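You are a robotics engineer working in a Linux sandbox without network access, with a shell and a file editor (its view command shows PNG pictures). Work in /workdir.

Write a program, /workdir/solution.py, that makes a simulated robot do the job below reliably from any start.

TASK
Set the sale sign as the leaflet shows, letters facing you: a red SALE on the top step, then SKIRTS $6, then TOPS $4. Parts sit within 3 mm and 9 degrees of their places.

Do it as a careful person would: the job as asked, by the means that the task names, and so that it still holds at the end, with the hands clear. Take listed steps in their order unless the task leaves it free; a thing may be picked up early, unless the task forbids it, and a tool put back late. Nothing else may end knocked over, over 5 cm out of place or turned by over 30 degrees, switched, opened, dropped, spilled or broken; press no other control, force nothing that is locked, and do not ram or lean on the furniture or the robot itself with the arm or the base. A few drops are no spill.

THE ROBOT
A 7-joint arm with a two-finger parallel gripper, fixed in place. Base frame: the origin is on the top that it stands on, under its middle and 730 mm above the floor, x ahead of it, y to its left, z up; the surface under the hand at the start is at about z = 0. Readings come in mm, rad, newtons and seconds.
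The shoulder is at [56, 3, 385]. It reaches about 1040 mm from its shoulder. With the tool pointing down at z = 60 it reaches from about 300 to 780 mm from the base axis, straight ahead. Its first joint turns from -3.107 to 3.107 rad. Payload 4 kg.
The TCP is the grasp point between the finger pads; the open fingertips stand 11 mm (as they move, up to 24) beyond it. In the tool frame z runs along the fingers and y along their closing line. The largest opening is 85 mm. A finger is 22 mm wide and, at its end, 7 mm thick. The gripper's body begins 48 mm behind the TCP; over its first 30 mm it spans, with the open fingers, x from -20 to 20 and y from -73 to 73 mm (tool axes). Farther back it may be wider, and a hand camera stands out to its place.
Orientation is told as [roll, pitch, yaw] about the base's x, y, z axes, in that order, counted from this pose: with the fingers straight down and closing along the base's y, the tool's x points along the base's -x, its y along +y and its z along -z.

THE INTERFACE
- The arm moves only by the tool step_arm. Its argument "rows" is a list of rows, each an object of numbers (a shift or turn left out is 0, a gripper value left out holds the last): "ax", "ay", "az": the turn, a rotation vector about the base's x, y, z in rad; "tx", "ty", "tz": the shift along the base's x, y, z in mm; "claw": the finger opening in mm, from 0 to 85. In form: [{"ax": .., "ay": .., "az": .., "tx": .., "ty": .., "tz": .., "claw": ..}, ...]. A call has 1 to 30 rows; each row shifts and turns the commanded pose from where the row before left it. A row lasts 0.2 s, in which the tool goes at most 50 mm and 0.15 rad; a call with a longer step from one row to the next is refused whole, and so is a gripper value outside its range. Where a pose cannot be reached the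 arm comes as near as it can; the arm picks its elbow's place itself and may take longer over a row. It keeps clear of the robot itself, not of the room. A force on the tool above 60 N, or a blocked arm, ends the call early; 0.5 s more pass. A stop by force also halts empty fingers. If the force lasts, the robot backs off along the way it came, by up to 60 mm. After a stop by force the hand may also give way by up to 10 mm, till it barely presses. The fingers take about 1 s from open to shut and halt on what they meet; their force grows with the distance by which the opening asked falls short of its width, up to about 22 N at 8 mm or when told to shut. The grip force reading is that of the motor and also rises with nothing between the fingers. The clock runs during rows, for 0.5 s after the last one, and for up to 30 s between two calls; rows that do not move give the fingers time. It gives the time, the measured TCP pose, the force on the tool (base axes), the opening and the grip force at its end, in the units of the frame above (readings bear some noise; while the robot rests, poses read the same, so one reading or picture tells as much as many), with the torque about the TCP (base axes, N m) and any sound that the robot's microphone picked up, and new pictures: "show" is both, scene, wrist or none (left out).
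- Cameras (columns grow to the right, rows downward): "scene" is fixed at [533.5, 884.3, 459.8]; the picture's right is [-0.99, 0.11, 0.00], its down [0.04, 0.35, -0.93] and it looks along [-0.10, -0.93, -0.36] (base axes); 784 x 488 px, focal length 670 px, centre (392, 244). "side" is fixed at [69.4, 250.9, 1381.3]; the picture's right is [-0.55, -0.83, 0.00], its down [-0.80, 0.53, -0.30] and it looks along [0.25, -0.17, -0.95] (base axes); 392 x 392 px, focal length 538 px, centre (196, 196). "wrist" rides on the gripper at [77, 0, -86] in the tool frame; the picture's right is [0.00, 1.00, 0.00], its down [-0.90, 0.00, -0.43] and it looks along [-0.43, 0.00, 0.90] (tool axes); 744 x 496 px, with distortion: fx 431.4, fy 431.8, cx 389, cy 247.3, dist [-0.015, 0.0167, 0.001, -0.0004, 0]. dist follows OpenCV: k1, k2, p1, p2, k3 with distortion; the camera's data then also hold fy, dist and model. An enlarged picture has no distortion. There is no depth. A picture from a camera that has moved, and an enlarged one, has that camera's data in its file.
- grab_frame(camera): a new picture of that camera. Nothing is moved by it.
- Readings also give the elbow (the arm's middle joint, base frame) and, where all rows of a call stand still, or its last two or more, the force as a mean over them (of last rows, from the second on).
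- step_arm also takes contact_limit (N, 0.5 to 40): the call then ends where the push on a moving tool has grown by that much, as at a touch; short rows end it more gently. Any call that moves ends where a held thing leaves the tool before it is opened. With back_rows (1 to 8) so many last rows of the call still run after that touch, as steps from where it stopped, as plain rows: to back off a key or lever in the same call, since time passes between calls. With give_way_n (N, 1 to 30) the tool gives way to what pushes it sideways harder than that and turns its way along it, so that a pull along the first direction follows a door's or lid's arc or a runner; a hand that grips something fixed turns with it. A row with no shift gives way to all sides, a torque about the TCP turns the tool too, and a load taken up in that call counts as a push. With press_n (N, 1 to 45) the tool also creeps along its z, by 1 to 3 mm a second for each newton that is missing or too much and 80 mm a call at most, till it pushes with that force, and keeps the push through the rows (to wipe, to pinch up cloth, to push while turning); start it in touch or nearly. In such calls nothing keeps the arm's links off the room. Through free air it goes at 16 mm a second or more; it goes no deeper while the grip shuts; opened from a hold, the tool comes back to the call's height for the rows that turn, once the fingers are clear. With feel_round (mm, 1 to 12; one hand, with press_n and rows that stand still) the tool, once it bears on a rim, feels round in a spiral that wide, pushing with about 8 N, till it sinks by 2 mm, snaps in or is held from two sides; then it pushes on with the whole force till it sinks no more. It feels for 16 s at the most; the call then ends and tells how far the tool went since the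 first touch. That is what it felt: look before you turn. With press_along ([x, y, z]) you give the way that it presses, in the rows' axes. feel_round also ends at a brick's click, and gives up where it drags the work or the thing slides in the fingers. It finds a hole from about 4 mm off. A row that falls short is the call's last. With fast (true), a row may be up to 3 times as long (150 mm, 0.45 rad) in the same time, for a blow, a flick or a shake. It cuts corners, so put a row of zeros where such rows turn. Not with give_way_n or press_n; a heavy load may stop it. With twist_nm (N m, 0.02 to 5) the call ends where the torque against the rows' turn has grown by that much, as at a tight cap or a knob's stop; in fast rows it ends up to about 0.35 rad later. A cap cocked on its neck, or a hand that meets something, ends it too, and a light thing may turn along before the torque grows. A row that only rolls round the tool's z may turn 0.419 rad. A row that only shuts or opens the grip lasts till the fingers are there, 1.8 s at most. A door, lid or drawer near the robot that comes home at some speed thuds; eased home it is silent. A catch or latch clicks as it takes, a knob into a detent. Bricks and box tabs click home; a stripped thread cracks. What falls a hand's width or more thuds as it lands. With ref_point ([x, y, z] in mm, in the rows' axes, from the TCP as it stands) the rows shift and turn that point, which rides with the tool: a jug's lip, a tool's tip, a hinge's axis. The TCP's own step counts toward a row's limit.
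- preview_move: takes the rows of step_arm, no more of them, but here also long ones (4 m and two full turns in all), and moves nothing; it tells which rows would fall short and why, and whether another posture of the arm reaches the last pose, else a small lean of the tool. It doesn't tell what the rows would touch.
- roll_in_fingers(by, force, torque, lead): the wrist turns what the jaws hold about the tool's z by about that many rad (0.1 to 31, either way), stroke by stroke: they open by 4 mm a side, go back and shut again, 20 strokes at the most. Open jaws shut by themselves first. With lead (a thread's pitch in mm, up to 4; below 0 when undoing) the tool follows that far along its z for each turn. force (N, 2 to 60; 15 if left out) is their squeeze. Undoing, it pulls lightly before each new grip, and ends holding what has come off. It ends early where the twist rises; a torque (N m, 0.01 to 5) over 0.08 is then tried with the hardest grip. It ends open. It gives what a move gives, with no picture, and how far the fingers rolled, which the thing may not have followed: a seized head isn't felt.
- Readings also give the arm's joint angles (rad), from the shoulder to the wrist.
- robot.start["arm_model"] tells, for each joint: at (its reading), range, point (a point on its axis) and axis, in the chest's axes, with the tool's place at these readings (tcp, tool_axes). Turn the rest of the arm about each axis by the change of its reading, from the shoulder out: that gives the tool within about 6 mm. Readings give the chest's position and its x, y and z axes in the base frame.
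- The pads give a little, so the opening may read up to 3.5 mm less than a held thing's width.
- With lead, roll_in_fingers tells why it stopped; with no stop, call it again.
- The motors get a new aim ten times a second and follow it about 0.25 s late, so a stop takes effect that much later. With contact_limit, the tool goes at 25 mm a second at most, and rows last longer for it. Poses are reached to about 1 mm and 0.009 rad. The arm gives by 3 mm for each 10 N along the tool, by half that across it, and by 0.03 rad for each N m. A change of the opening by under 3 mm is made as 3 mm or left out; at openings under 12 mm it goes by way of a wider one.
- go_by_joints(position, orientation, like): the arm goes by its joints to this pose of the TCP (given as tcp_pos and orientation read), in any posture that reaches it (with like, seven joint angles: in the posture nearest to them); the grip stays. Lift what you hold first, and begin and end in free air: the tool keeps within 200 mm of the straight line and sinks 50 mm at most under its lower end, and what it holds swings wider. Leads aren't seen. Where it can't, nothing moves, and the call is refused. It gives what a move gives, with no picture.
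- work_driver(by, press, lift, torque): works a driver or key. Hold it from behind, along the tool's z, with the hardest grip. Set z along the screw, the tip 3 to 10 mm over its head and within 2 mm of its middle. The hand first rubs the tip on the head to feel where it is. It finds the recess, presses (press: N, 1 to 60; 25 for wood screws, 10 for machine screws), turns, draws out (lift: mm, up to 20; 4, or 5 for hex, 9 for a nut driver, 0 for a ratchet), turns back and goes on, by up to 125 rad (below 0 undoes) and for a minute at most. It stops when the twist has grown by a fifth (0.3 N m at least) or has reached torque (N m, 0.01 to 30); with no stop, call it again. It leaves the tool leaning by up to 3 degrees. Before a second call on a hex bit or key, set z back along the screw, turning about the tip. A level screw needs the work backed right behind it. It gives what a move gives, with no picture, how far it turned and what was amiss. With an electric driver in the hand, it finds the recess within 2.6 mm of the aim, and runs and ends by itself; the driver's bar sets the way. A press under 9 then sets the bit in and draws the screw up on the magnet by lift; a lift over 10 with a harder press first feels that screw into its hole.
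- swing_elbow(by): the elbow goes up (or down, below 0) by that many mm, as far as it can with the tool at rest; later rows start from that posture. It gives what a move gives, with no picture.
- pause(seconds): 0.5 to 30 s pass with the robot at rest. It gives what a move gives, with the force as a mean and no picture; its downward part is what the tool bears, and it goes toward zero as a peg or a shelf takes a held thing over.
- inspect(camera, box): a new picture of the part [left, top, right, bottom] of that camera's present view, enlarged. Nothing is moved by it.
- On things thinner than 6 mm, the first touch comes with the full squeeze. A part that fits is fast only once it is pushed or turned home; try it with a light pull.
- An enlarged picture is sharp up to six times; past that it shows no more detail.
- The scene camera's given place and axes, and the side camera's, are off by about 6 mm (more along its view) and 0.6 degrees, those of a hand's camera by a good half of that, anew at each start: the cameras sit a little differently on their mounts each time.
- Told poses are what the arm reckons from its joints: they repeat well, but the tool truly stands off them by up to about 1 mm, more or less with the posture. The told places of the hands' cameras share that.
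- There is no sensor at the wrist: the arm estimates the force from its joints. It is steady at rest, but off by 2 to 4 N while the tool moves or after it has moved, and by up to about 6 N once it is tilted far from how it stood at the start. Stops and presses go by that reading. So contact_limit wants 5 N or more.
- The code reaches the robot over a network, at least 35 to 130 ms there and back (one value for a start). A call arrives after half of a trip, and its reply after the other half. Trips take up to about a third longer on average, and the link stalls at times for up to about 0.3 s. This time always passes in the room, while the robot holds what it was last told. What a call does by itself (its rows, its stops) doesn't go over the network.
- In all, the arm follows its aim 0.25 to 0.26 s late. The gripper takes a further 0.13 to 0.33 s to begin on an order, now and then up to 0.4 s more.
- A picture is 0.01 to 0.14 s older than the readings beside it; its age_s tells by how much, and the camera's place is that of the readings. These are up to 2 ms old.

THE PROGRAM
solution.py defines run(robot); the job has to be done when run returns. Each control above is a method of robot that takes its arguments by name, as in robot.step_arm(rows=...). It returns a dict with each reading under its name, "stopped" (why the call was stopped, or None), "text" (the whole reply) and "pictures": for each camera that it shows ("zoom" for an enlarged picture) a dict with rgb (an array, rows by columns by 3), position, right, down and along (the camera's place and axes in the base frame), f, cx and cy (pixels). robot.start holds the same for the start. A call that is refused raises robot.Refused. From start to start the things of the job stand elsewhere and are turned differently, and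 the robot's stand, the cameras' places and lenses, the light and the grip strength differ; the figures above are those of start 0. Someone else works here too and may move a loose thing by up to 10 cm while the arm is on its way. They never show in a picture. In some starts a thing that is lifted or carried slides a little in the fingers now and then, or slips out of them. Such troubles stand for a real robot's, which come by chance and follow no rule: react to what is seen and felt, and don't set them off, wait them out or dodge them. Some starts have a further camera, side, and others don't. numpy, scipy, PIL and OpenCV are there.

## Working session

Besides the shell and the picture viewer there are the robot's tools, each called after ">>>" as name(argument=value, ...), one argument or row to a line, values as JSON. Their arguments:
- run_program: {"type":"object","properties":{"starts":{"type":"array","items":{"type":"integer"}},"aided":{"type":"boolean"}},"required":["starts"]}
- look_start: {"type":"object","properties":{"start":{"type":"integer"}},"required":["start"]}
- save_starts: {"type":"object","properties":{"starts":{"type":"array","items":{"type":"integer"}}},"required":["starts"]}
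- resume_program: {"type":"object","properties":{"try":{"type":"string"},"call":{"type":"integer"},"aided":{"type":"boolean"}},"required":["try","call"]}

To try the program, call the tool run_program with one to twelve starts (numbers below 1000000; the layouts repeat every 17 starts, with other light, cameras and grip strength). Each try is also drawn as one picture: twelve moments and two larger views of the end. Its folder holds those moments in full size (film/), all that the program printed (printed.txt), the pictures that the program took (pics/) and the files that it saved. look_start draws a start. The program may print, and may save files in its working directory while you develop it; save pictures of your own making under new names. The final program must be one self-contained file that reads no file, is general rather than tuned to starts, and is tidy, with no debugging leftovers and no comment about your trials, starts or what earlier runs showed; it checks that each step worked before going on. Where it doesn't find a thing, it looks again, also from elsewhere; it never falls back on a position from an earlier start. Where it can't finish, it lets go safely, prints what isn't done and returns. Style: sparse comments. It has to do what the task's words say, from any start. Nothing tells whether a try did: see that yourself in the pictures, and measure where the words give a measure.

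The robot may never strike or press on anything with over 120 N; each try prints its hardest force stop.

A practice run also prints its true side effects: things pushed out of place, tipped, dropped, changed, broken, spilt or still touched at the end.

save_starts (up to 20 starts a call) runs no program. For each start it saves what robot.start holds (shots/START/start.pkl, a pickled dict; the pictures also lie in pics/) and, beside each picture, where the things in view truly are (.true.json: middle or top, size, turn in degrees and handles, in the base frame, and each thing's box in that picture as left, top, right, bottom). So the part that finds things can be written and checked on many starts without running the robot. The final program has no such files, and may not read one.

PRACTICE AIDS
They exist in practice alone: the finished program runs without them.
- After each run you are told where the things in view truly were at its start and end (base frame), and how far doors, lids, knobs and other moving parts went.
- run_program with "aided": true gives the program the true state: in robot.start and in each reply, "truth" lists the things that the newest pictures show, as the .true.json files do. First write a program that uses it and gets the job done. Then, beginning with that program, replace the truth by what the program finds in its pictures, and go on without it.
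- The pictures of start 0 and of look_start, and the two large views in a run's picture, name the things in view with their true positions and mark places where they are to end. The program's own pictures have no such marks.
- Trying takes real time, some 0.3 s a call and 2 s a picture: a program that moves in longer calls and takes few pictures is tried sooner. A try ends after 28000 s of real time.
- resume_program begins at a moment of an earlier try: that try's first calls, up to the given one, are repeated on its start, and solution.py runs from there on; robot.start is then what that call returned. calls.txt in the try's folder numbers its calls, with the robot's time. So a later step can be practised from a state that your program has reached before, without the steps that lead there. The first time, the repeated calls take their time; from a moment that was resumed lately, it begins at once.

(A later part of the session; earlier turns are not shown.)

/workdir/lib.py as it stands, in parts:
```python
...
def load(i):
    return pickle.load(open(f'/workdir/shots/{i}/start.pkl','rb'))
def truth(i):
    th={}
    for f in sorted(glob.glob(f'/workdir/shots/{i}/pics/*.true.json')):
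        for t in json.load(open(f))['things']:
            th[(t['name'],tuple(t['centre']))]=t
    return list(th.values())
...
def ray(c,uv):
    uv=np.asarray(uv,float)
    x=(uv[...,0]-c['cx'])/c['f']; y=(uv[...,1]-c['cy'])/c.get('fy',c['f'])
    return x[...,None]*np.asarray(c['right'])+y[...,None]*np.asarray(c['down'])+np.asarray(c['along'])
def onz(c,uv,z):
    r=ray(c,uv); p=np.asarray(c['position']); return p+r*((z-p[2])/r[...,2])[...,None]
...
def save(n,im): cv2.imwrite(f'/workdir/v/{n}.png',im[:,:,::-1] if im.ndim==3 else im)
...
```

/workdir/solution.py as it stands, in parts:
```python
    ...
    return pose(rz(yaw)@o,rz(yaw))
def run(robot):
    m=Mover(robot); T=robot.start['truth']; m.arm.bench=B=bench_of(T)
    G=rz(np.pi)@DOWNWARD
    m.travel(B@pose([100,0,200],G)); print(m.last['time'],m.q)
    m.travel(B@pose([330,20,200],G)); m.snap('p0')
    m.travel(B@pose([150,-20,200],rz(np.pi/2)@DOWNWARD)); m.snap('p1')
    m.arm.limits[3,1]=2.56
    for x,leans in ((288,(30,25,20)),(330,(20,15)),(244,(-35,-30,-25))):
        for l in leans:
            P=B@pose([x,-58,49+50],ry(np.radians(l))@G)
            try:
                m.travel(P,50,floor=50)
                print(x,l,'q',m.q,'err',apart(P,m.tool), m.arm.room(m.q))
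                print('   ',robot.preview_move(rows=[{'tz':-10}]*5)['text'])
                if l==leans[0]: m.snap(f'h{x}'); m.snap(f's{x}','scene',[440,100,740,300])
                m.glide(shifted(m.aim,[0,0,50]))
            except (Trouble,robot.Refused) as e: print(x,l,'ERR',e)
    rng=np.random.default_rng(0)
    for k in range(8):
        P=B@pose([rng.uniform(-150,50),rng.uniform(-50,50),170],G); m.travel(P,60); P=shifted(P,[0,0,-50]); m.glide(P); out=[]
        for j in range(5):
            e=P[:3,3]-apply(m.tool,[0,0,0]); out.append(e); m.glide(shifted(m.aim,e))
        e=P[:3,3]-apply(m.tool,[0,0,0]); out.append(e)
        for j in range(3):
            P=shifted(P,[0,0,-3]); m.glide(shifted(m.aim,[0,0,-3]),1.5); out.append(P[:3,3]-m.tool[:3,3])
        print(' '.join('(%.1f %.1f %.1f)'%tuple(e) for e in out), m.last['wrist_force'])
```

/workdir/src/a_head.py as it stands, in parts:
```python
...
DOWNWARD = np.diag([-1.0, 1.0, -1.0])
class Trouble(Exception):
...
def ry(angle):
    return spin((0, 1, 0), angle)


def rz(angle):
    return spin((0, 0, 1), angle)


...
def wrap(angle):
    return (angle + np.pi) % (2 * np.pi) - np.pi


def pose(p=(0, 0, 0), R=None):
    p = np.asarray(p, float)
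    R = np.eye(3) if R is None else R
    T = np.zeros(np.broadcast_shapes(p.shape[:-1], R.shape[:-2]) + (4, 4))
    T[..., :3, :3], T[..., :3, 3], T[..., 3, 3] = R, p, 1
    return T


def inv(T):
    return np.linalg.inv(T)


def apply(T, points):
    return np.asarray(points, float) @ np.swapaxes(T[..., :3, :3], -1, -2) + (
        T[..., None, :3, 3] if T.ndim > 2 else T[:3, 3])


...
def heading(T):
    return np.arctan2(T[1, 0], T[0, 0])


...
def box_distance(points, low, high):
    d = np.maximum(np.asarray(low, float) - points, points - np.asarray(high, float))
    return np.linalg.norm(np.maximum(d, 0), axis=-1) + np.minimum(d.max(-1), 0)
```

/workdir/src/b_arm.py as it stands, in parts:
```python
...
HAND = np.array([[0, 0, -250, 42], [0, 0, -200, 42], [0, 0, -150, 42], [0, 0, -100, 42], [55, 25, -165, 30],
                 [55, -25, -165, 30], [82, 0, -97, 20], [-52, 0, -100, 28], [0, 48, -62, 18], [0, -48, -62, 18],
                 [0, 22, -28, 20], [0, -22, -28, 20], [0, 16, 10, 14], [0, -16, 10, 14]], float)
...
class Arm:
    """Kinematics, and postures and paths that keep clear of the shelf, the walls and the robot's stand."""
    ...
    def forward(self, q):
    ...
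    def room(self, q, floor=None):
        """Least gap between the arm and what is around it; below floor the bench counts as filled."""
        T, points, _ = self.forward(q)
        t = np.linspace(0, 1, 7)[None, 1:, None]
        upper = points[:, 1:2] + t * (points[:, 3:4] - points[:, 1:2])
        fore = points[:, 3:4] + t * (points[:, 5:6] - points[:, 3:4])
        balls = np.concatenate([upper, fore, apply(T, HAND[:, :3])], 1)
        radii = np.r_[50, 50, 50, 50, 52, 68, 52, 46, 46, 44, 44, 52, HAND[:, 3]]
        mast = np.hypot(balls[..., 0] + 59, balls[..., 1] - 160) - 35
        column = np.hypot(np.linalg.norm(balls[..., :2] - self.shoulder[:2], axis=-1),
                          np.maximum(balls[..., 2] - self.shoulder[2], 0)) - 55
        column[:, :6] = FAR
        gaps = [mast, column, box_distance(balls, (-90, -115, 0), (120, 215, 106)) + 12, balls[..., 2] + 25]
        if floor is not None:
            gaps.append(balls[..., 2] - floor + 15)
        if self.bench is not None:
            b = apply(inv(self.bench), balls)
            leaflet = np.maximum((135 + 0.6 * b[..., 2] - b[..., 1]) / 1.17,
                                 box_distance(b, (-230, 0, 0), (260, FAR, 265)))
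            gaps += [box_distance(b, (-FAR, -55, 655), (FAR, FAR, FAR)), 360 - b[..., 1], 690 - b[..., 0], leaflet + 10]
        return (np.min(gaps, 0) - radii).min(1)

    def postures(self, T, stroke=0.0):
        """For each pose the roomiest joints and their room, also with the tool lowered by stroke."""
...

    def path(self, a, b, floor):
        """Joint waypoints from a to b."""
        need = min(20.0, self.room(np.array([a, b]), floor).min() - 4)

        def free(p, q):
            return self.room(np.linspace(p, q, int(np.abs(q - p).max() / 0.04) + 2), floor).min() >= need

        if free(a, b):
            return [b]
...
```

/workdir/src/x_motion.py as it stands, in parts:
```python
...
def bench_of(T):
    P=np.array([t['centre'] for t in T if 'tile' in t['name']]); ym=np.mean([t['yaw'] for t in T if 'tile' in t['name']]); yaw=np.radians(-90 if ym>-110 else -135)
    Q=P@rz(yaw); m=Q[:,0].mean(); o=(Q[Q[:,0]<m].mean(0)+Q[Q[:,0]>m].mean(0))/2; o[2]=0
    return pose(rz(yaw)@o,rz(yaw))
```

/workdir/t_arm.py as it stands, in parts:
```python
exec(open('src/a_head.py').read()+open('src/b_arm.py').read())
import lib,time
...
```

View /workdir/v/r.png

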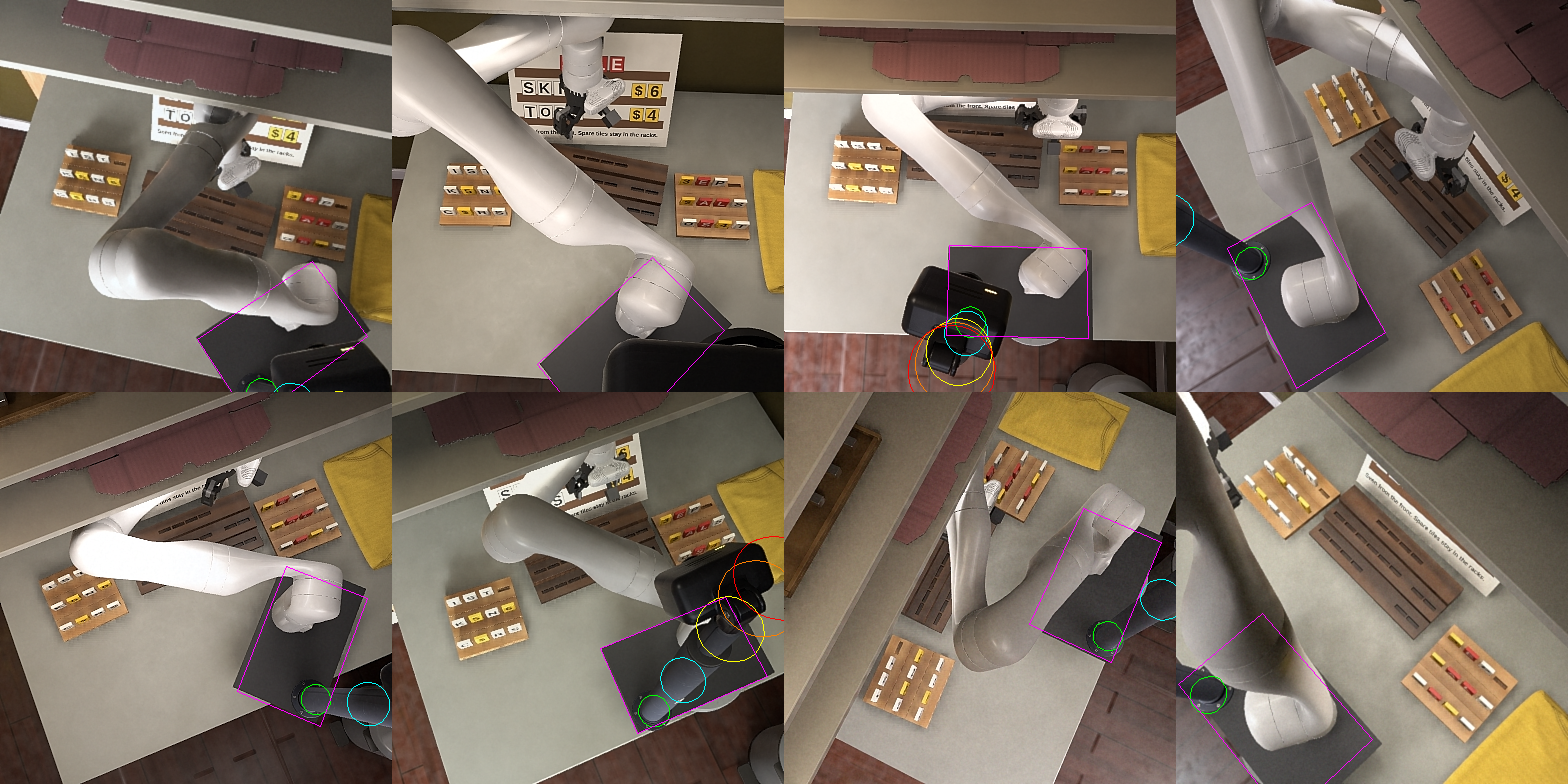

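```bash
cd /workdir; python3 - <<'E'
s=open('src/b_arm.py').read()
s=s.replace("""        gaps = [mast, column, box_distance(balls, (-90, -115, 0), (120, 215, 106)) + 12, balls[..., 2] + 25]""",
"""        gaps = [mast, column, box_distance(balls, (-90, -115, 0), (120, 215, 106)) + 12, balls[..., 2] + 25,
                box_distance(balls, (-100, 80, 720), (70, 240, 950))]""")
open('src/b_arm.py','w').write(s)
t=open('solution.py').read(); t=t[t.index('def run(robot)'):]; open('src/x_run1.py','w').write(t)
E
cat src/a_head.py src/b_arm.py src/x_motion.py src/x_run1.py > solution.py; python3 t_arm.py | grep room0
```

```text
Traceback (most recent call last):
  File "/workdir/t_arm.py", line 8, in <module>
    q,r=a.postures(T); t=time.time(); p=a.path(q0,q[0],110)
                                        ~~~~~~^^^^^^^^^^^^^
  File "<string>", line 247, in path
Trouble: no clear way for the arm
```

>>> run_program(
  starts=[0],
  aided=true,
)

```text
start 0: the program crashed; ended at 0 s after 0 calls; force stops 0; side effects: none; picture: runs/006_start0/film.png
truly, at the start (base frame, mm): sign block middle [366.0, 34.0, 28.0], turned -141.0 degrees; letter tile middle [172.0, -149.0, 27.0], turned -135.0 degrees; letter tile middle [213.0, -190.0, 27.0], turned -135.0 degrees; letter tile middle [183.0, -220.0, 27.0], turned -135.0 degrees; letter tile middle [254.0, -231.0, 27.0], turned -135.0 degrees; letter tile middle [679.0, 197.0, 27.0], turned -134.0 degrees; letter tile middle [667.0, 268.0, 27.0], turned -134.0 degrees; letter tile middle [709.0, 228.0, 27.0], turned -134.0 degrees; letter tile middle [566.0, 247.0, 27.0], turned -134.0 degrees; letter tile middle [111.0, -210.0, 27.0], turned -135.0 degrees; letter tile middle [536.0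, 216.0, 27.0], turned -134.0 degrees; price tile middle [244.0, -159.0, 27.0], turned -135.0 degrees; price tile middle [578.0, 176.0, 27.0], turned -134.0 degrees; letter tile middle [649.0, 166.0, 27.0], turned -134.0 degrees; letter tile middle [203.0, -118.0, 27.0], turned -135.0 degrees; letter tile middle [224.0, -261.0, 27.0], turned -135.0 degrees
truly, at the end (base frame, mm): sign block middle [366.0, 34.0, 28.0], turned -141.0 degrees; letter tile middle [172.0, -149.0, 27.0], turned -135.0 degrees; letter tile middle [213.0, -190.0, 27.0], turned -135.0 degrees; letter tile middle [183.0, -220.0, 27.0], turned -135.0 degrees; letter tile middle [254.0, -231.0, 27.0], turned -135.0 degrees; letter tile middle [679.0, 197.0, 27.0], turned -134.0 degrees; letter tile middle [667.0, 268.0, 27.0], turned -134.0 degrees; letter tile middle [709.0, 228.0, 27.0], turned -134.0 degrees; letter tile middle [566.0, 247.0, 27.0], turned -134.0 degrees; letter tile middle [111.0, -210.0, 27.0], turned -135.0 degrees; letter tile middle [536.0, 216.0, 27.0], turned -134.0 degrees; price tile middle [244.0, -159.0, 27.0], turned -135.0 degrees; price tile middle [578.0, 176.0, 27.0], turned -134.0 degrees; letter tile middle [649.0, 166.0, 27.0], turned -134.0 degrees; letter tile middle [203.0, -118.0, 27.0], turned -135.0 degrees; letter tile middle [224.0, -261.0, 27.0], turned -135.0 degrees
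Traceback (most recent call last):
  File "solution.py", line 287, in run
    m.travel(B@pose([100,0,200],G)); print(m.last['time'],m.q)
    ~~~~~~~~^^^^^^^^^^^^^^^^^^^^^^^
  File "solution.py", line 262, in travel
    for w in s.arm.path(s.q,q[0],floor):
             ~~~~~~~~~~^^^^^^^^^^^^^^^^
  File "solution.py", line 247, in path
    raise Trouble("no clear way for the arm")
<run_path>.Trouble: no clear way for the arm
```

```bash
cd /workdir; python3 -c "
from lib import *
np.set_printoptions(precision=0,suppress=True)
A=np.zeros((3,3));b=np.zeros(3);L=[]
for i,uv in [(6,(206,291)),(16,(328,160)),(0,(346,349))]:
    c=load(i)['pictures']['side']; r=ray(c,uv); p=np.array(c['position']); r/=np.linalg.norm(r); M=np.eye(3)-np.outer(r,r); A+=M;b+=M@p;L.append((M,p))
x=np.linalg.solve(A,b); print(x,[round(np.linalg.norm(M@(x-p))) for M,p in L])
c=load(6)['pictures']['side']
for z in (x[2]-30,x[2]): print(onz(c,[(142,266),(227,283),(212,340),(119,322),(140,368),(170,374)],z))
c=load(16)['pictures']['side']
for z in (x[2]-30,x[2]): print(onz(c,[(270,191),(365,151),(381,198),(291,230)],z))
save('r',np.hstack([cv2.resize(load(6)['pictures']['side']['rgb'][240:392,100:252],None,fx=4,fy=4),cv2.resize(load(16)['pictures']['side']['rgb'][130:282,240:392],None,fx=4,fy=4)]).clip(0,85)*3)
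"
```

```text
[  7. 129. 831.] [3, 14, 12]
[[ 31. 198. 801.]
 [ 14. 104. 801.]
 [-47. 120. 801.]
 [-30. 221. 801.]
 [-77. 196. 801.]
 [-83. 164. 801.]]
[[ 29. 195. 831.]
 [ 14. 106. 831.]
 [-44. 121. 831.]
 [-28. 217. 831.]
 [-73. 193. 831.]
 [-79. 163. 831.]]
[[ 14. 204. 801.]
 [ 16.  87. 801.]
 [-40.  98. 801.]
 [-34. 203. 801.]]
[[  5. 212. 831.]
 [  7. 102. 831.]
 [-45. 112. 831.]
 [-40. 211. 831.]]
```

View /workdir/v/r.png

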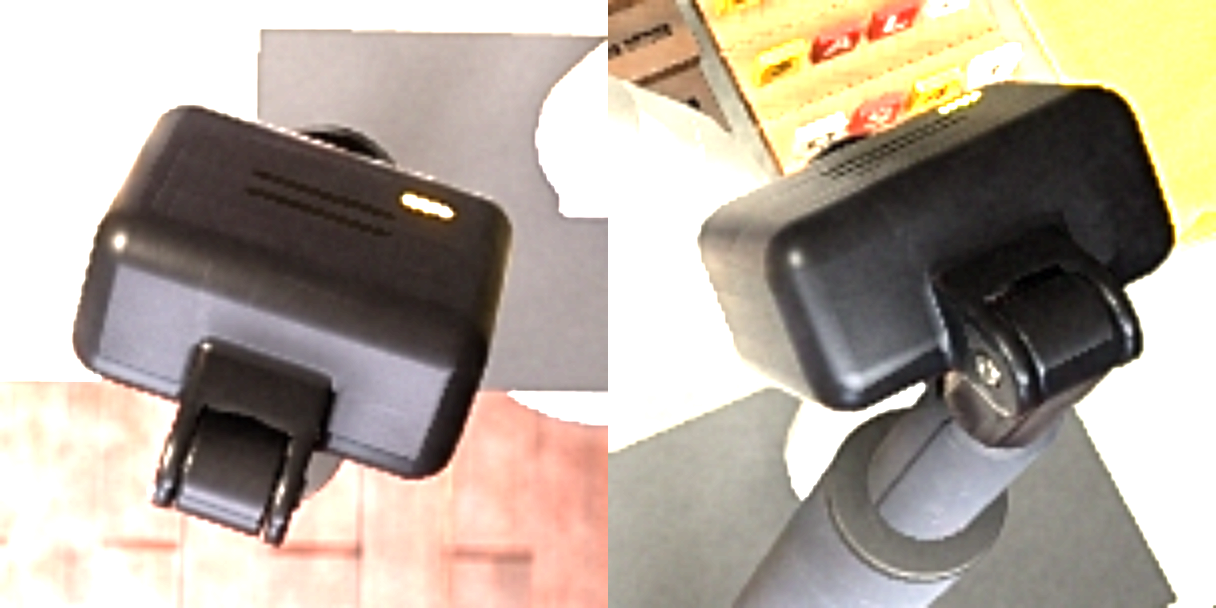

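```bash
cd /workdir; python3 - <<'E'
s=open('src/b_arm.py').read()
s=s.replace("box_distance(balls, (-100, 80, 720), (70, 240, 950))]","box_distance(balls, (-90, 95, 740), (40, 225, 870))]")
i=s.index("    def path(")
s=s[:i]+'''    def path(self, a, b, floor, seed=0):
        """Joint waypoints from a to b."""
        ends = np.array([a, b])
        at_ends = self.room(ends, floor)

        def reach(p, q):
            line = np.linspace(p, q, int(np.abs(q - p).max() / 0.04) + 2)
            need = np.minimum(18, (at_ends - 3 + 25 * np.abs(line[:, None] - ends).max(2)).min(1))
            blocked = np.flatnonzero(self.room(line, floor) < need)
            return q if not len(blocked) else line[max(blocked[0] - 2, 0)]

        def free(p, q):
            return reach(p, q) is q

        if not seed and free(a, b):
            return [b]
        rng = np.random.default_rng(seed)
        low = np.maximum(ends.min(0) - 0.7, self.limits[:, 0] + 0.05)
        high = np.minimum(ends.max(0) + 0.7, self.limits[:, 1] - 0.05)
        vias = np.vstack([np.clip(ends.mean(0) + rng.normal(0, s, (150, 7)), low, high) for s in (0.05, 0.12, 0.3)])
        vias = vias[self.room(vias, floor) >= 25]
        for via in vias[np.argsort(np.linalg.norm(vias - ends.mean(0), axis=1))][:60]:
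            if free(a, via) and free(via, b):
                return [via, b]
        trees = [[[a]], [[b]]]
        for k in range(8000):
            aim = rng.uniform(low, high)
            for n, tree in enumerate(trees[::1 if k % 2 else -1]):
                tips = np.array([branch[-1] for branch in tree])
                branch = tree[np.argmin(np.linalg.norm((tips - aim) * [3, 4, 2, 2, 1, 1, 0.3], axis=1))]
                if n == 0:
                    aim = branch[-1] + (aim - branch[-1]) * min(1, 0.6 / np.abs(aim - branch[-1]).max())
                got = reach(branch[-1], aim)
                if n == 1 and got is aim:
                    tree.append(branch + [got])
                    way, out = trees[0][-1] + trees[1][-1][-2::-1], []
                    while len(way) > 1:
                        way = way[next(j for j in range(len(way) - 1, 0, -1) if j == 1 or free(way[0], way[j])):]
                        out.append(way[0])
                    return out
                if np.abs(got - branch[-1]).max() < 0.03:
                    break
                tree.append(branch + [got])
                aim = got
        raise Trouble("no clear way for the arm")


'''
open('src/b_arm.py','w').write(s)
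E
cat src/a_head.py src/b_arm.py src/x_motion.py src/x_run1.py > solution.py; python3 t_arm.py | grep room0
```

```text
0 room0 [5.38] goal [63.5] n 13 len 11.0 t 2.1
1 room0 [64.92] goal [63.5] n 1 len 3.8 t 0.0
2 room0 [14.04] goal [36.13] n 1 len 1.1 t 0.0
3 room0 [-4.46] goal [63.5] n 1 len 0.8 t 0.0
4 room0 [44.22] goal [63.5] n 3 len 4.7 t 0.0
5 room0 [9.26] goal [36.16] n 1 len 3.0 t 0.0
6 room0 [18.5] goal [36.1] n 1 len 0.8 t 0.0
7 room0 [5.72] goal [63.5] n 2 len 4.3 t 0.0
8 room0 [60.18] goal [63.5] n 7 len 6.7 t 0.9
9 room0 [13.42] goal [36.06] n 1 len 1.5 t 0.0
10 room0 [31.62] goal [63.5] n 3 len 4.6 t 0.1
11 room0 [55.52] goal [63.5] n 1 len 3.7 t 0.0
12 room0 [13.33] goal [36.05] n 1 len 1.1 t 0.0
13 room0 [17.66] goal [63.5] n 1 len 0.7 t 0.0
14 room0 [29.84] goal [36.24] n 3 len 4.8 t 0.1
15 room0 [36.69] goal [63.5] n 2 len 4.2 t 0.0
16 room0 [4.38] goal [36.07] n 8 len 9.0 t 2.2
```

>>> run_program(
  starts=[0],
  aided=true,
)

```text
start 0: the program crashed; ended at 17 s after 6 calls; force stops 0; side effects: none; picture: runs/007_start0/film.png
truly, at the start (base frame, mm): sign block middle [366.0, 34.0, 28.0], turned -141.0 degrees; letter tile middle [172.0, -149.0, 27.0], turned -135.0 degrees; letter tile middle [213.0, -190.0, 27.0], turned -135.0 degrees; letter tile middle [183.0, -220.0, 27.0], turned -135.0 degrees; letter tile middle [254.0, -231.0, 27.0], turned -135.0 degrees; letter tile middle [679.0, 197.0, 27.0], turned -134.0 degrees; letter tile middle [667.0, 268.0, 27.0], turned -134.0 degrees; letter tile middle [709.0, 228.0, 27.0], turned -134.0 degrees; letter tile middle [566.0, 247.0, 27.0], turned -134.0 degrees; letter tile middle [111.0, -210.0, 27.0], turned -135.0 degrees; letter tile middle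 [536.0, 216.0, 27.0], turned -134.0 degrees; price tile middle [244.0, -159.0, 27.0], turned -135.0 degrees; price tile middle [578.0, 176.0, 27.0], turned -134.0 degrees; letter tile middle [649.0, 166.0, 27.0], turned -134.0 degrees; letter tile middle [203.0, -118.0, 27.0], turned -135.0 degrees; letter tile middle [224.0, -261.0, 27.0], turned -135.0 degrees
truly, at the end (base frame, mm): sign block middle [366.0, 34.0, 28.0], turned -141.0 degrees; letter tile middle [172.0, -149.0, 27.0], turned -135.0 degrees; letter tile middle [213.0, -190.0, 27.0], turned -135.0 degrees; letter tile middle [183.0, -220.0, 27.0], turned -135.0 degrees; letter tile middle [254.0, -231.0, 27.0], turned -135.0 degrees; letter tile middle [679.0, 197.0, 27.0], turned -134.0 degrees; letter tile middle [667.0, 268.0, 27.0], turned -134.0 degrees; letter tile middle [709.0, 228.0, 27.0], turned -134.0 degrees; letter tile middle [566.0, 247.0, 27.0], turned -134.0 degrees; letter tile middle [111.0, -210.0, 27.0], turned -135.0 degrees; letter tile middle [536.0, 216.0, 27.0], turned -134.0 degrees; price tile middle [244.0, -159.0, 27.0], turned -135.0 degrees; price tile middle [578.0, 176.0, 27.0], turned -134.0 degrees; letter tile middle [649.0, 166.0, 27.0], turned -134.0 degrees; letter tile middle [203.0, -118.0, 27.0], turned -135.0 degrees; letter tile middle [224.0, -261.0, 27.0], turned -135.0 degrees
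posture off [ 0.13  0.    0.12  0.    0.   -0.01 -0.01]
Traceback (most recent call last):
  File "solution.py", line 296, in run
    m.travel(B@pose([100,0,200],G)); print(m.last['time'],m.q)
    ~~~~~~~~^^^^^^^^^^^^^^^^^^^^^^^
  File "solution.py", line 276, in travel
    s.note(s.robot.go_by_joints(position=P[:3,3].tolist(),orientation=Rotation.from_matrix(P[:3,:3]@DOWNWARD).as_euler('xyz').tolist(),like=v.tolist()))
           ~~~~~~~~~~~~~~~~~~~~^^^^^^^^^^^^^^^^^^^^^^^^^^^^^^^^^^^^^^^^^^^^^^^^^^^^^^^^^^^^^^^^^^^^^^^^^^^^^^^^^^^^^^^^^^^^^^^^^^^^^^^^^^^^^^^^^^^^^^^^
Refused: it found no way there; nothing moved
```

```bash
cd /workdir; python3 - <<'E'
exec(open('src/a_head.py').read()+open('src/b_arm.py').read()+open('src/x_motion.py').read())
import lib
s=lib.load(0); a=Arm(s); a.bench=B=bench_of(lib.truth(0))
q,r=a.postures(B@pose([100,0,200],rz(np.pi)@DOWNWARD)); q0=np.array(s['joint angles'])
for w in a.path(q0,q[0],110):
    T,P,_=a.forward(w); print('   ',w,T[0,:3,3],T[0,:3,2],a.room(w,110),'el',P[0,3],'wr',P[0,5])
E
cat runs/007_start0/calls.txt
```

```text
    [-1.54 -0.81 -1.5   1.98 -1.06  1.22 -2.2 ] [385.65 265.77 291.99] [ 0.18  0.16 -0.97] [21.56] el [ 40.02 308.64 670.28] wr [330.52 216.65 592.56]
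    [-2.08 -1.19 -0.48  2.28 -0.71  1.42 -1.82] [ 266.31 -109.84  398.94] [ 0.16 -0.54 -0.83] [57.51] el [245.61 345.7  536.67] wr [216.41  56.   655.45]
    [-2.39 -0.75  0.33  2.34 -0.78  1.68 -1.35] [ 157.76 -166.84  517.02] [ 0.53 -0.66 -0.53] [20.43] el [264.36 199.54 693.9 ] wr [ -5.75  39.07 680.3 ]
    [-2.7  -0.05 -0.77  2.17 -0.83  0.87 -0.77] [ 111.12 -369.18  390.09] [ 0.41 -0.45 -0.8 ] [19.6] el [ 79.71  16.92 804.97] wr [ -15.2  -231.17  636.64]
    [-2.06  1.02 -0.46  1.91 -0.8   1.25 -1.33] [ 270.24 -308.59  271.74] [ 0.91  0.36 -0.19] [21.92] el [-111.8  -312.57  608.51] wr [ -12.93 -419.25  329.7 ]
    [-1.81  1.19 -0.51  1.95 -0.73  1.46 -1.08] [ 320.06 -176.91  318.73] [0.68 0.71 0.17] [28.06] el [ -38.52 -377.17  543.96] wr [ 108.85 -397.12  266.87]
    [ 1.05  1.2  -1.16  1.96 -0.79  1.15 -1.38] [-246.23  228.38  470.12] [-0.78 -0.58  0.24] [59.99] el [263.66 332.45 543.36] wr [ -4.5  407.36 397.16]
    [ 1.12  0.36  1.05  2.21 -0.79  1.29 -1.18] [246.34 217.14 293.63] [-0.35  0.41 -0.84] [27.47] el [135.47 134.67 776.44] wr [353.52  89.46 554.4 ]
    [ 0.75  1.14  1.82  2.33 -1.09  1.44 -0.75] [342.68 -59.84 200.  ] [-0. -0. -1.] [81.] el [351.72 251.09 555.5 ] wr [342.38 -59.86 509.5 ]
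1 3.3 s go_by_joints
2 6.7 s go_by_joints
3 9.6 s go_by_joints
4 12.9 s go_by_joints
5 16.4 s go_by_joints
```

```bash
cd /workdir; python3 - <<'E'
s=open('src/b_arm.py').read()
i=s.index("    def path(")
s=s[:i]+'''    def path(self, a, b, floor, seed=0):
        """Joint waypoints from a to b. The shoulder changes sides with the upper arm upright, clear of the shelf."""
        if a[1] * b[1] > 0:
            return self.leg(a, b, floor, seed)
        way = wrap(heading(self.bench) + np.pi - np.radians(np.arange(-10, 40, 3)))
        way = way[np.argmax([self.room([h, 0, 0, 2.1, 0, np.pi - 2.1, b[6]])[0] for h in way])]
        hubs = [np.array([q1, 0, q1 - way, 2.1, 0, np.pi - 2.1, b[6]])
                for q1 in np.clip([a[0], b[0]], way - 2.9, way + 2.9)]
        return self.leg(a, hubs[0], floor, seed) + hubs[1:] + self.leg(hubs[1], b, floor, seed)

    def leg(self, a, b, floor, seed):
        ends = np.array([a, b])
        at_ends = self.room(ends, floor)
        rng = np.random.default_rng(seed)

        def reach(p, q):
            line = np.linspace(p, q, int(np.abs(q - p).max() / 0.04) + 2)
            need = np.minimum(22, (at_ends - 3 + 25 * np.abs(line[:, None] - ends).max(2)).min(1))
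            blocked = np.flatnonzero(self.room(line, floor) < need)
            return q if not len(blocked) else line[max(blocked[0] - 2, 0)]

        def free(p, q):
            return reach(p, q) is q

        def samples(spread, count):
            """Roomy postures about the straight way, with the tool pointing down."""
            t = rng.uniform(0.1, 0.9, (count, 1))
            q = a + t * (b - a) + rng.normal(0, spread, (count, 7)) * [1, 0.6, 1, 0.6, 0, 0, 0]
            down = -(rz(q[:, 0]) @ ry(q[:, 1]) @ rz(-q[:, 2]) @ ry(q[:, 3]))[:, 2]
            q[:, 4], q[:, 5] = -np.arctan2(down[:, 1], down[:, 0]), np.arccos(down[:, 2])
            good = np.all(np.abs(q - self.limits.mean(1)) < np.ptp(self.limits, axis=1) / 2 - 0.05, 1)
            good &= (self.room(q, floor) > 25) & (np.abs(q[:, 4]) < 2) & (q[:, 1] * (a[1] + b[1]) > 0)
            return q[good & (self.forward(q)[0][:, 2, 3] < 400)]

        def length(p, q):
            return np.linalg.norm((p - q) * [1, 1.5, 0.7, 1, 0.4, 0.4, 0], axis=-1)

        if not seed and free(a, b):
            return [b]
        vias = np.vstack([samples(s, 300) for s in (0.08, 0.2, 0.5)])
        for via in vias[np.argsort(length(vias, a) + length(vias, b))][:80]:
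            if free(a, via) and free(via, b):
                return [via, b]
        trees = [[[a]], [[b]]]
        for k, aim in enumerate(rng.permutation(np.vstack([samples(s, 4000) for s in (0.3, 0.6, 1.0)]))):
            for n, tree in enumerate(trees[::1 if k % 2 else -1]):
                branch = tree[np.argmin(length(np.array([t[-1] for t in tree]), aim))]
                got = reach(branch[-1], aim)
                if n == 1 and got is aim:
                    tree.append(branch + [got])
                    way, out = trees[0][-1] + trees[1][-1][-2::-1], []
                    while len(way) > 1:
                        way = way[next(j for j in range(len(way) - 1, 0, -1) if j == 1 or free(way[0], way[j])):]
                        out.append(way[0])
                    return out
                if length(got, branch[-1]) < 0.05:
                    break
                tree.append(branch + [got])
                aim = got
        raise Trouble("no clear way for the arm")


'''
open('src/b_arm.py','w').write(s)
E
cat src/a_head.py src/b_arm.py src/x_motion.py src/x_run1.py > solution.py; python3 - <<'E'
exec(open('src/a_head.py').read()+open('src/b_arm.py').read()+open('src/x_motion.py').read())
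import lib,time
for i in range(17):
  s=lib.load(i); a=Arm(s); a.bench=B=bench_of(lib.truth(i))
  q,r=a.postures(B@pose([-100,0,200],rz(np.pi)@DOWNWARD)); q0=np.array(s['joint angles'])
  for seed in range(3):
    t=time.time(); p=a.path(q0,q[0],110,seed); P=np.array([q0]+p)
    print(i,seed,'n',len(p),'len',np.abs(np.diff(P,axis=0)).max(1).sum().round(1),'t',round(time.time()-t,1),end=' | ')
    if seed==0: p0=p
  print()
  if i in (0,8,16,4):
   for w in p0:
    T,P,_=a.forward(w); print('      ',w,apply(inv(B),T[0,:3,3]).round(),T[0,2,2].round(2),a.room(w,110))
E
```

```text
Traceback (most recent call last):
  File "<stdin>", line 7, in <module>
  File "<string>", line 220, in path
  File "<string>", line 271, in leg
Trouble: no clear way for the arm
```

```bash
cd /workdir; python3 - <<'E'
exec(open('src/a_head.py').read()+open('src/b_arm.py').read()+open('src/x_motion.py').read())
import lib,time
s=lib.load(0); a=Arm(s); a.bench=B=bench_of(lib.truth(0)); q0=np.array(s['joint angles'])
q,r=a.postures(B@pose([-100,0,200],rz(np.pi)@DOWNWARD)); b=q[0]
for h in np.radians(np.arange(5,75,5)):
    print(np.degrees(h).round(),[a.room([q1,0,q1-h,2.1,0,np.pi-2.1,b[6]],110).round()[0] for q1 in (-2.1,0,1)])
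h=np.radians(50); H=np.array([-2,0,-2-h,2.1,0,np.pi-2.1,b[6]])
for v in np.linspace(q0,H,10):
    T,P,_=a.forward(v); print('      ',v,apply(inv(B),T[0,:3,3]).round(),T[0,2,2].round(2),a.room(v,110),P[0,3])
E
```

```text
5.0 [np.float64(-17.0), np.float64(-36.0), np.float64(-38.0)]
10.0 [np.float64(2.0), np.float64(-18.0), np.float64(-21.0)]
15.0 [np.float64(16.0), np.float64(3.0), np.float64(-0.0)]
20.0 [np.float64(16.0), np.float64(24.0), np.float64(21.0)]
25.0 [np.float64(16.0), np.float64(35.0), np.float64(32.0)]
30.0 [np.float64(16.0), np.float64(35.0), np.float64(32.0)]
35.0 [np.float64(16.0), np.float64(35.0), np.float64(32.0)]
40.0 [np.float64(16.0), np.float64(35.0), np.float64(32.0)]
45.0 [np.float64(12.0), np.float64(32.0), np.float64(32.0)]
50.0 [np.float64(8.0), np.float64(28.0), np.float64(30.0)]
55.0 [np.float64(4.0), np.float64(25.0), np.float64(26.0)]
60.0 [np.float64(1.0), np.float64(17.0), np.float64(23.0)]
65.0 [np.float64(-5.0), np.float64(9.0), np.float64(17.0)]
70.0 [np.float64(-13.0), np.float64(1.0), np.float64(9.0)]
       [-2.17 -0.75 -1.47  2.09 -0.79  1.26 -2.1 ] [ 42. -15. 281.] -1.0 [5.31] [215.88 246.05 688.73]
       [-2.15 -0.67 -1.62  2.09 -0.7   1.24 -2.04] [ 33. -56. 269.] -0.99 [14.02] [195.84 227.63 711.87]
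       [-2.13 -0.58 -1.78  2.09 -0.62  1.21 -1.97] [ 26. -94. 264.] -0.98 [22.42] [175.54 206.88 732.84]
       [-2.12 -0.5  -1.94  2.09 -0.53  1.19 -1.9 ] [  20. -130.  265.] -0.97 [32.61] [155.18 183.9  751.45]
       [-2.1  -0.42 -2.09  2.09 -0.44  1.17 -1.83] [  17. -163.  269.] -0.96 [27.02] [135.02 158.82 767.54]
       [-2.08 -0.33 -2.25  2.09 -0.35  1.14 -1.76] [  13. -191.  277.] -0.96 [7.26] [115.26 131.81 780.96]
       [-2.06 -0.25 -2.4   2.1  -0.26  1.12 -1.7 ] [  10. -217.  288.] -0.97 [-11.86] [ 96.14 103.07 791.58]
       [-2.04 -0.17 -2.56  2.1  -0.18  1.09 -1.63] [   5. -241.  301.] -0.98 [-24.13] [ 77.85  72.81 799.29]
       [-2.02 -0.08 -2.72  2.1  -0.09  1.07 -1.56] [  -1. -265.  318.] -0.99 [-10.48] [ 60.59  41.29 804.02]
       [-2.    0.   -2.87  2.1   0.    1.04 -1.49] [  -7. -290.  337.] -1.0 [8.54] [ 44.55   8.79 805.69]
```

```bash
cd /workdir; python3 - <<'E'
s=open('src/b_arm.py').read()
i=s.index("        way = wrap(heading(self.bench)"); j=s.index("    def leg(")
s=s[:i]+'''
        def hubs(way):
            sides = [way if q[1] > 0 else np.clip(way + 2.9 * np.sign(q[0]), -2.9, 2.9) for q in (a, b)]
            return np.array([[q1, 0, q1 - way, 2.1, 0, np.pi - 2.1, b[6]] for q1 in sides])

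        ways = wrap(heading(self.bench) + np.pi - np.radians(np.arange(0, 45, 3)))
        first, second = max(map(hubs, ways), key=lambda h: self.room(h).min() - 10 * abs(h[0, 0] - h[0, 2]))
        return self.leg(a, first, floor, seed) + [second] + self.leg(second, b, floor, seed)

'''+s[j:]
s=s.replace('''        T, points, _ = self.forward(q)
        t = np.linspace''','''        T, points, axes = self.forward(q)
        t = np.linspace''')
s=s.replace('''        balls = np.concatenate([upper, fore, apply(T, HAND[:, :3])], 1)
        radii = np.r_[50, 50, 50, 50, 52, 68, 52, 46, 46, 44, 44, 52, HAND[:, 3]]''','''        elbow = points[:, 3:4] + np.array([[-20], [20]]) * axes[:, 3:4]
        balls = np.concatenate([upper, elbow, fore, apply(T, HAND[:, :3])], 1)
        radii = np.r_[50, 50, 50, 50, 52, 52, 52, 52, 52, 46, 46, 44, 44, 52, HAND[:, 3]]''')
open('src/b_arm.py','w').write(s)
E
cat src/a_head.py src/b_arm.py src/x_motion.py src/x_run1.py > solution.py; cat > t3.py <<'E'
exec(open('src/a_head.py').read()+open('src/b_arm.py').read()+open('src/x_motion.py').read())
import lib,time
for i in range(17):
  s=lib.load(i); a=Arm(s); a.bench=B=bench_of(lib.truth(i))
  q,r=a.postures(B@pose([-100,0,200],rz(np.pi)@DOWNWARD)); q0=np.array(s['joint angles'])
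  for seed in range(3):
    t=time.time(); p=a.path(q0,q[0],110,seed); P=np.array([q0]+p)
    print(i,seed,'n',len(p),'len',np.abs(np.diff(P,axis=0)).max(1).sum().round(1),'t',round(time.time()-t,1),end=' | ')
    if seed==0: p0=p
  print()
  if i in (0,8,16,4):
   for w in p0:
    T,P,_=a.forward(w); print('      ',w,apply(inv(B),T[0,:3,3]).round(),T[0,2,2].round(2),a.room(w,110))
E
python3 t3.py
```

```text
Traceback (most recent call last):
  File "/workdir/t3.py", line 7, in <module>
    t=time.time(); p=a.path(q0,q[0],110,seed); P=np.array([q0]+p)
                     ~~~~~~^^^^^^^^^^^^^^^^^^
  File "<string>", line 224, in path
  File "<string>", line 275, in leg
Trouble: no clear way for the arm
```

```bash
cd /workdir; python3 - <<'E'
exec(open('src/a_head.py').read()+open('src/b_arm.py').read()+open('src/x_motion.py').read())
import lib,time
s=lib.load(0); a=Arm(s); a.bench=B=bench_of(lib.truth(0)); q0=np.array(s['joint angles'])
q,r=a.postures(B@pose([-100,0,200],rz(np.pi)@DOWNWARD)); b=q[0]
for h in np.radians(np.arange(5,50,5)):
    print(np.degrees(h).round(),[a.room([q1,0,q1-h,2.1,0,np.pi-2.1,b[6]],110).round()[0] for q1 in (h-2.9,h-1.5,h)])
h=np.radians(27); H=np.array([h-2.9,0,-2.9,2.1,0,np.pi-2.1,b[6]])
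for v in np.linspace(q0,H,10):
    T,P,_=a.forward(v); print('      ',v,apply(inv(B),T[0,:3,3]).round(),T[0,2,2].round(2),a.room(v,110),P[0,3])
H=np.array([h,0,0,2.1,0,np.pi-2.1,b[6]])
for v in np.linspace(H,b,10):
    T,P,_=a.forward(v); print('      ',v,apply(inv(B),T[0,:3,3]).round(),T[0,2,2].round(2),a.room(v,110),P[0,3])
E
```

```text
5.0 [np.float64(-18.0), np.float64(-22.0), np.float64(-36.0)]
10.0 [np.float64(1.0), np.float64(-3.0), np.float64(-19.0)]
15.0 [np.float64(8.0), np.float64(16.0), np.float64(1.0)]
20.0 [np.float64(9.0), np.float64(23.0), np.float64(22.0)]
25.0 [np.float64(10.0), np.float64(25.0), np.float64(31.0)]
30.0 [np.float64(12.0), np.float64(27.0), np.float64(32.0)]
35.0 [np.float64(14.0), np.float64(29.0), np.float64(32.0)]
40.0 [np.float64(15.0), np.float64(28.0), np.float64(33.0)]
45.0 [np.float64(12.0), np.float64(25.0), np.float64(33.0)]
       [-2.17 -0.75 -1.47  2.09 -0.79  1.26 -2.1 ] [ 42. -15. 281.] -1.0 [5.31] [215.88 246.05 688.73]
       [-2.2  -0.67 -1.63  2.09 -0.7   1.24 -2.04] [ 41. -46. 269.] -0.99 [12.38] [206.52 220.92 711.87]
       [-2.23 -0.58 -1.79  2.09 -0.62  1.21 -1.97] [ 40. -75. 264.] -0.98 [16.59] [194.68 194.98 732.84]
       [-2.26 -0.5  -1.95  2.09 -0.53  1.19 -1.9 ] [  38. -100.  264.] -0.97 [17.63] [180.38 168.5  751.46]
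       [-2.29 -0.42 -2.1   2.09 -0.44  1.17 -1.83] [  35. -122.  269.] -0.96 [17.05] [163.71 141.77 767.56]
       [-2.32 -0.33 -2.26  2.09 -0.35  1.14 -1.76] [  31. -139.  277.] -0.96 [18.31] [144.76 115.08 780.98]
       [-2.34 -0.25 -2.42  2.1  -0.26  1.12 -1.7 ] [  25. -153.  288.] -0.97 [23.08] [123.68  88.71 791.6 ]
       [-2.37 -0.17 -2.58  2.1  -0.18  1.09 -1.63] [  17. -164.  301.] -0.98 [5.76] [100.64  62.95 799.31]
       [-2.4  -0.08 -2.74  2.1  -0.09  1.07 -1.56] [   7. -173.  318.] -0.99 [-4.04] [ 75.85  38.08 804.03]
       [-2.43  0.   -2.9   2.1   0.    1.04 -1.49] [  -5. -182.  337.] -1.0 [10.82] [ 49.54  14.36 805.69]
       [ 0.47  0.    0.    2.1   0.    1.04 -1.49] [  -1. -159.  337.] -1.0 [31.3] [ 62.48  -5.04 805.69]
       [ 0.53  0.13  0.18  2.08 -0.13  1.09 -1.49] [   2. -164.  312.] -0.99 [22.71] [109.75  22.5  802.18]
       [ 0.59  0.25  0.35  2.05 -0.26  1.13 -1.49] [   1. -165.  289.] -0.95 [18.43] [153.    54.74 791.67]
       [ 0.65  0.38  0.53  2.03 -0.39  1.18 -1.49] [  -5. -161.  268.] -0.92 [15.24] [191.13  90.71 774.37]
       [ 0.7   0.51  0.7   2.   -0.52  1.22 -1.49] [ -15. -150.  247.] -0.91 [20.95] [223.27 129.3  750.61]
       [ 0.76  0.63  0.88  1.98 -0.64  1.27 -1.49] [ -27. -131.  226.] -0.91 [29.67] [248.76 169.26 720.83]
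       [ 0.82  0.76  1.05  1.96 -0.77  1.31 -1.49] [ -40. -104.  209.] -0.93 [44.73] [267.2  209.28 685.59]
       [ 0.88  0.89  1.23  1.93 -0.9   1.36 -1.49] [-56. -71. 196.] -0.96 [64.67] [278.44 248.03 645.51]
       [ 0.94  1.02  1.4   1.91 -1.03  1.4  -1.49] [-75. -35. 193.] -0.99 [71.63] [282.57 284.23 601.32]
       [ 0.99  1.14  1.58  1.88 -1.16  1.45 -1.49] [-100.   -0.  200.] -1.0 [81.] [279.96 316.66 553.77]
```

```bash
cd /workdir; python3 - <<'E'
s=open('src/b_arm.py').read()
s=s.replace("box_distance(balls, (-90, 95, 740), (40, 225, 870))]","box_distance(balls, (-90, 110, 760), (15, 210, 860))]")
s=s.replace("key=lambda h: self.room(h).min() - 10 * abs(h[0, 0] - h[0, 2]))","key=lambda h: min(self.room(h).min(), 25) - abs(h[0, 0] - h[0, 2] - ways[4]))")
s=s.replace("need = np.minimum(22, (at_ends","need = np.minimum(20 - 3 * min(seed, 4), (at_ends")
s=s.replace("rng.permutation(np.vstack([samples(s, 4000) for s in (0.3, 0.6, 1.0)]))):","rng.permutation(np.vstack([samples(s, 3000) for s in (0.3, 0.6, 1.0)]))[:1200]):")
open('src/b_arm.py','w').write(s)
E
cat src/a_head.py src/b_arm.py src/x_motion.py src/x_run1.py > solution.py; python3 t3.py
```

```text
0 0 n 4 len 5.9 t 0.0 | 0 1 n 5 len 5.9 t 0.0 | 0 2 n 5 len 5.9 t 0.0 | 
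       [-2.31 -0.27 -2.42  2.11 -0.24  0.84 -1.72] [-21. -97. 268.] -1.0 [36.06]
       [-2.32  0.   -2.9   2.1   0.    1.04 -1.49] [ -10. -210.  337.] -1.0 [31.07]
       [ 0.58  0.    0.    2.1   0.    1.04 -1.49] [  -8. -187.  337.] -1.0 [52.77]
       [ 0.99  1.14  1.58  1.88 -1.16  1.45 -1.49] [-100.   -0.  200.] -1.0 [81.]
1 0 n 1 len 3.8 t 0.0 | 1 1 n 2 len 3.8 t 0.0 | 1 2 n 2 len 3.8 t 0.0 | 
2 0 n 1 len 1.0 t 0.0 | 2 1 n 2 len 1.0 t 0.0 | 2 2 n 2 len 1.0 t 0.0 | 
3 0 n 1 len 0.8 t 0.0 | 3 1 n 2 len 0.8 t 0.0 | 3 2 n 2 len 0.8 t 0.0 | 
4 0 n 3 len 5.6 t 0.3 | 4 1 n 5 len 7.6 t 0.3 | 4 2 n 4 len 7.2 t 0.2 | 
       [-0.05  1.6  -1.9   1.27  1.7   1.88  0.99] [-336.  -91.  170.] -1.0 [51.09]
       [ 0.68  0.74 -0.76  0.97  0.49  1.58  0.92] [-341. -415.  395.] -1.0 [123.35]
       [ 0.84  1.14  1.59  1.9  -1.16  1.45 -1.32] [-100.   -0.  200.] -1.0 [81.]
5 0 n 1 len 3.0 t 0.0 | 5 1 n 2 len 3.0 t 0.0 | 5 2 n 2 len 3.0 t 0.0 | 
6 0 n 1 len 0.8 t 0.0 | 6 1 n 2 len 0.8 t 0.0 | 6 2 n 2 len 0.8 t 0.0 | 
7 0 n 2 len 3.6 t 0.1 | 7 1 n 2 len 3.9 t 0.1 | 7 2 n 2 len 3.9 t 0.1 | 
8 0 n 5 len 8.7 t 0.7 | 8 1 n 7 len 9.1 t 0.3 | 8 2 n 6 len 10.1 t 0.3 | 
       [ 0.67 -0.1   2.56  2.37  0.08  0.69  0.58] [ 322. -177.  253.] -1.0 [88.2]
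       [ 2.11 -0.23  2.65  2.47  0.24  0.47 -0.17] [ 51. -73. 206.] -1.0 [32.56]
       [ 2.9   0.    2.32  2.1   0.    1.04 -0.98] [-166. -259.  337.] -1.0 [31.42]
       [ 0.58  0.    0.    2.1   0.    1.04 -0.98] [-153. -242.  337.] -1.0 [52.52]
       [ 0.72  1.14  1.68  2.1  -1.14  1.45 -0.98] [-100.    0.  200.] -1.0 [81.]
9 0 n 1 len 1.6 t 0.0 | 9 1 n 2 len 1.6 t 0.0 | 9 2 n 2 len 1.6 t 0.0 | 
10 0 n 6 len 7.5 t 0.4 | 10 1 n 4 len 7.6 t 0.3 | 10 2 n 4 len 6.6 t 0.2 | 
11 0 n 1 len 3.7 t 0.0 | 11 1 n 2 len 3.7 t 0.0 | 11 2 n 2 len 3.7 t 0.0 | 
12 0 n 1 len 1.1 t 0.0 | 12 1 n 2 len 1.1 t 0.0 | 12 2 n 2 len 1.1 t 0.0 | 
13 0 n 1 len 0.7 t 0.0 | 13 1 n 2 len 0.7 t 0.0 | 13 2 n 2 len 0.7 t 0.0 | 
14 0 n 4 len 6.9 t 0.2 | 14 1 n 3 len 6.1 t 0.3 | 14 2 n 3 len 5.7 t 0.2 | 
15 0 n 3 len 6.1 t 0.2 | 15 1 n 4 len 6.1 t 0.2 | 15 2 n 3 len 5.9 t 0.2 | 
16 0 n 11 len 11.2 t 0.6 | Traceback (most recent call last):
  File "/workdir/t3.py", line 7, in <module>
    t=time.time(); p=a.path(q0,q[0],110,seed); P=np.array([q0]+p)
                     ~~~~~~^^^^^^^^^^^^^^^^^^
  File "<string>", line 224, in path
  File "<string>", line 275, in leg
Trouble: no clear way for the arm
```

```bash
cd /workdir; python3 - <<'E'
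exec(open('src/a_head.py').read()+open('src/b_arm.py').read()+open('src/x_motion.py').read())
import lib,time
s=lib.load(16); a=Arm(s); a.bench=B=bench_of(lib.truth(16)); q0=np.array(s['joint angles'])
q,r=a.postures(B@pose([-100,0,200],rz(np.pi)@DOWNWARD)); b=q[0]
for h in np.radians(np.arange(45,95,5)):
    print(np.degrees(h).round(),[a.room([q1,0,q1-h,2.1,0,np.pi-2.1,b[6]],110).round()[0] for q1 in (h-2.9,h-1.5,h)])
h=np.radians(65); H=np.array([h-2.9,0,-2.9,2.1,0,np.pi-2.1,b[6]])
for v in np.linspace(q0,H,10):
    T,P,_=a.forward(v); print('      ',v,apply(inv(B),T[0,:3,3]).round(),T[0,2,2].round(2),a.room(v,110),P[0,3])
E
```

```text
45.0 [np.float64(-5.0), np.float64(-8.0), np.float64(-23.0)]
50.0 [np.float64(13.0), np.float64(10.0), np.float64(-6.0)]
55.0 [np.float64(32.0), np.float64(28.0), np.float64(12.0)]
60.0 [np.float64(29.0), np.float64(41.0), np.float64(32.0)]
65.0 [np.float64(22.0), np.float64(34.0), np.float64(45.0)]
70.0 [np.float64(14.0), np.float64(27.0), np.float64(37.0)]
75.0 [np.float64(7.0), np.float64(21.0), np.float64(30.0)]
80.0 [np.float64(-0.0), np.float64(14.0), np.float64(22.0)]
85.0 [np.float64(-6.0), np.float64(8.0), np.float64(14.0)]
90.0 [np.float64(-12.0), np.float64(3.0), np.float64(6.0)]
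       [-2.12 -1.03 -1.55  1.89 -1.05  1.42 -2.3 ] [ 62. 118. 233.] -1.0 [9.57] [240.81 317.26 594.15]
       [-2.08 -0.92 -1.7   1.92 -0.94  1.38 -2.17] [ 27.  73. 227.] -0.99 [-6.6] [214.37 301.52 634.71]
       [-2.04 -0.8  -1.85  1.94 -0.82  1.34 -2.04] [ -4.  28. 229.] -0.97 [-13.93] [187.43 280.14 672.06]
       [-2.   -0.69 -2.    1.96 -0.7   1.3  -1.91] [-30. -16. 237.] -0.96 [-9.99] [160.71 253.31 705.66]
       [-1.96 -0.57 -2.15  1.98 -0.58  1.25 -1.78] [-49. -56. 248.] -0.94 [-18.75] [134.96 221.36 735.04]
       [-1.92 -0.46 -2.3   2.01 -0.47  1.21 -1.64] [-63. -92. 263.] -0.94 [-9.82] [110.86 184.75 759.75]
       [-1.88 -0.34 -2.45  2.03 -0.35  1.17 -1.51] [ -73. -122.  279.] -0.95 [3.58] [ 89.06 144.07 779.42]
       [-1.84 -0.23 -2.6   2.05 -0.23  1.13 -1.38] [ -81. -145.  296.] -0.97 [-10.67] [ 70.13 100.   793.76]
       [-1.81 -0.11 -2.75  2.08 -0.12  1.08 -1.25] [ -91. -165.  315.] -0.99 [-1.31] [ 54.53  53.32 802.52]
       [-1.77  0.   -2.9   2.1   0.    1.04 -1.11] [-103. -182.  337.] -1.0 [22.04] [ 42.63   4.88 805.57]
```

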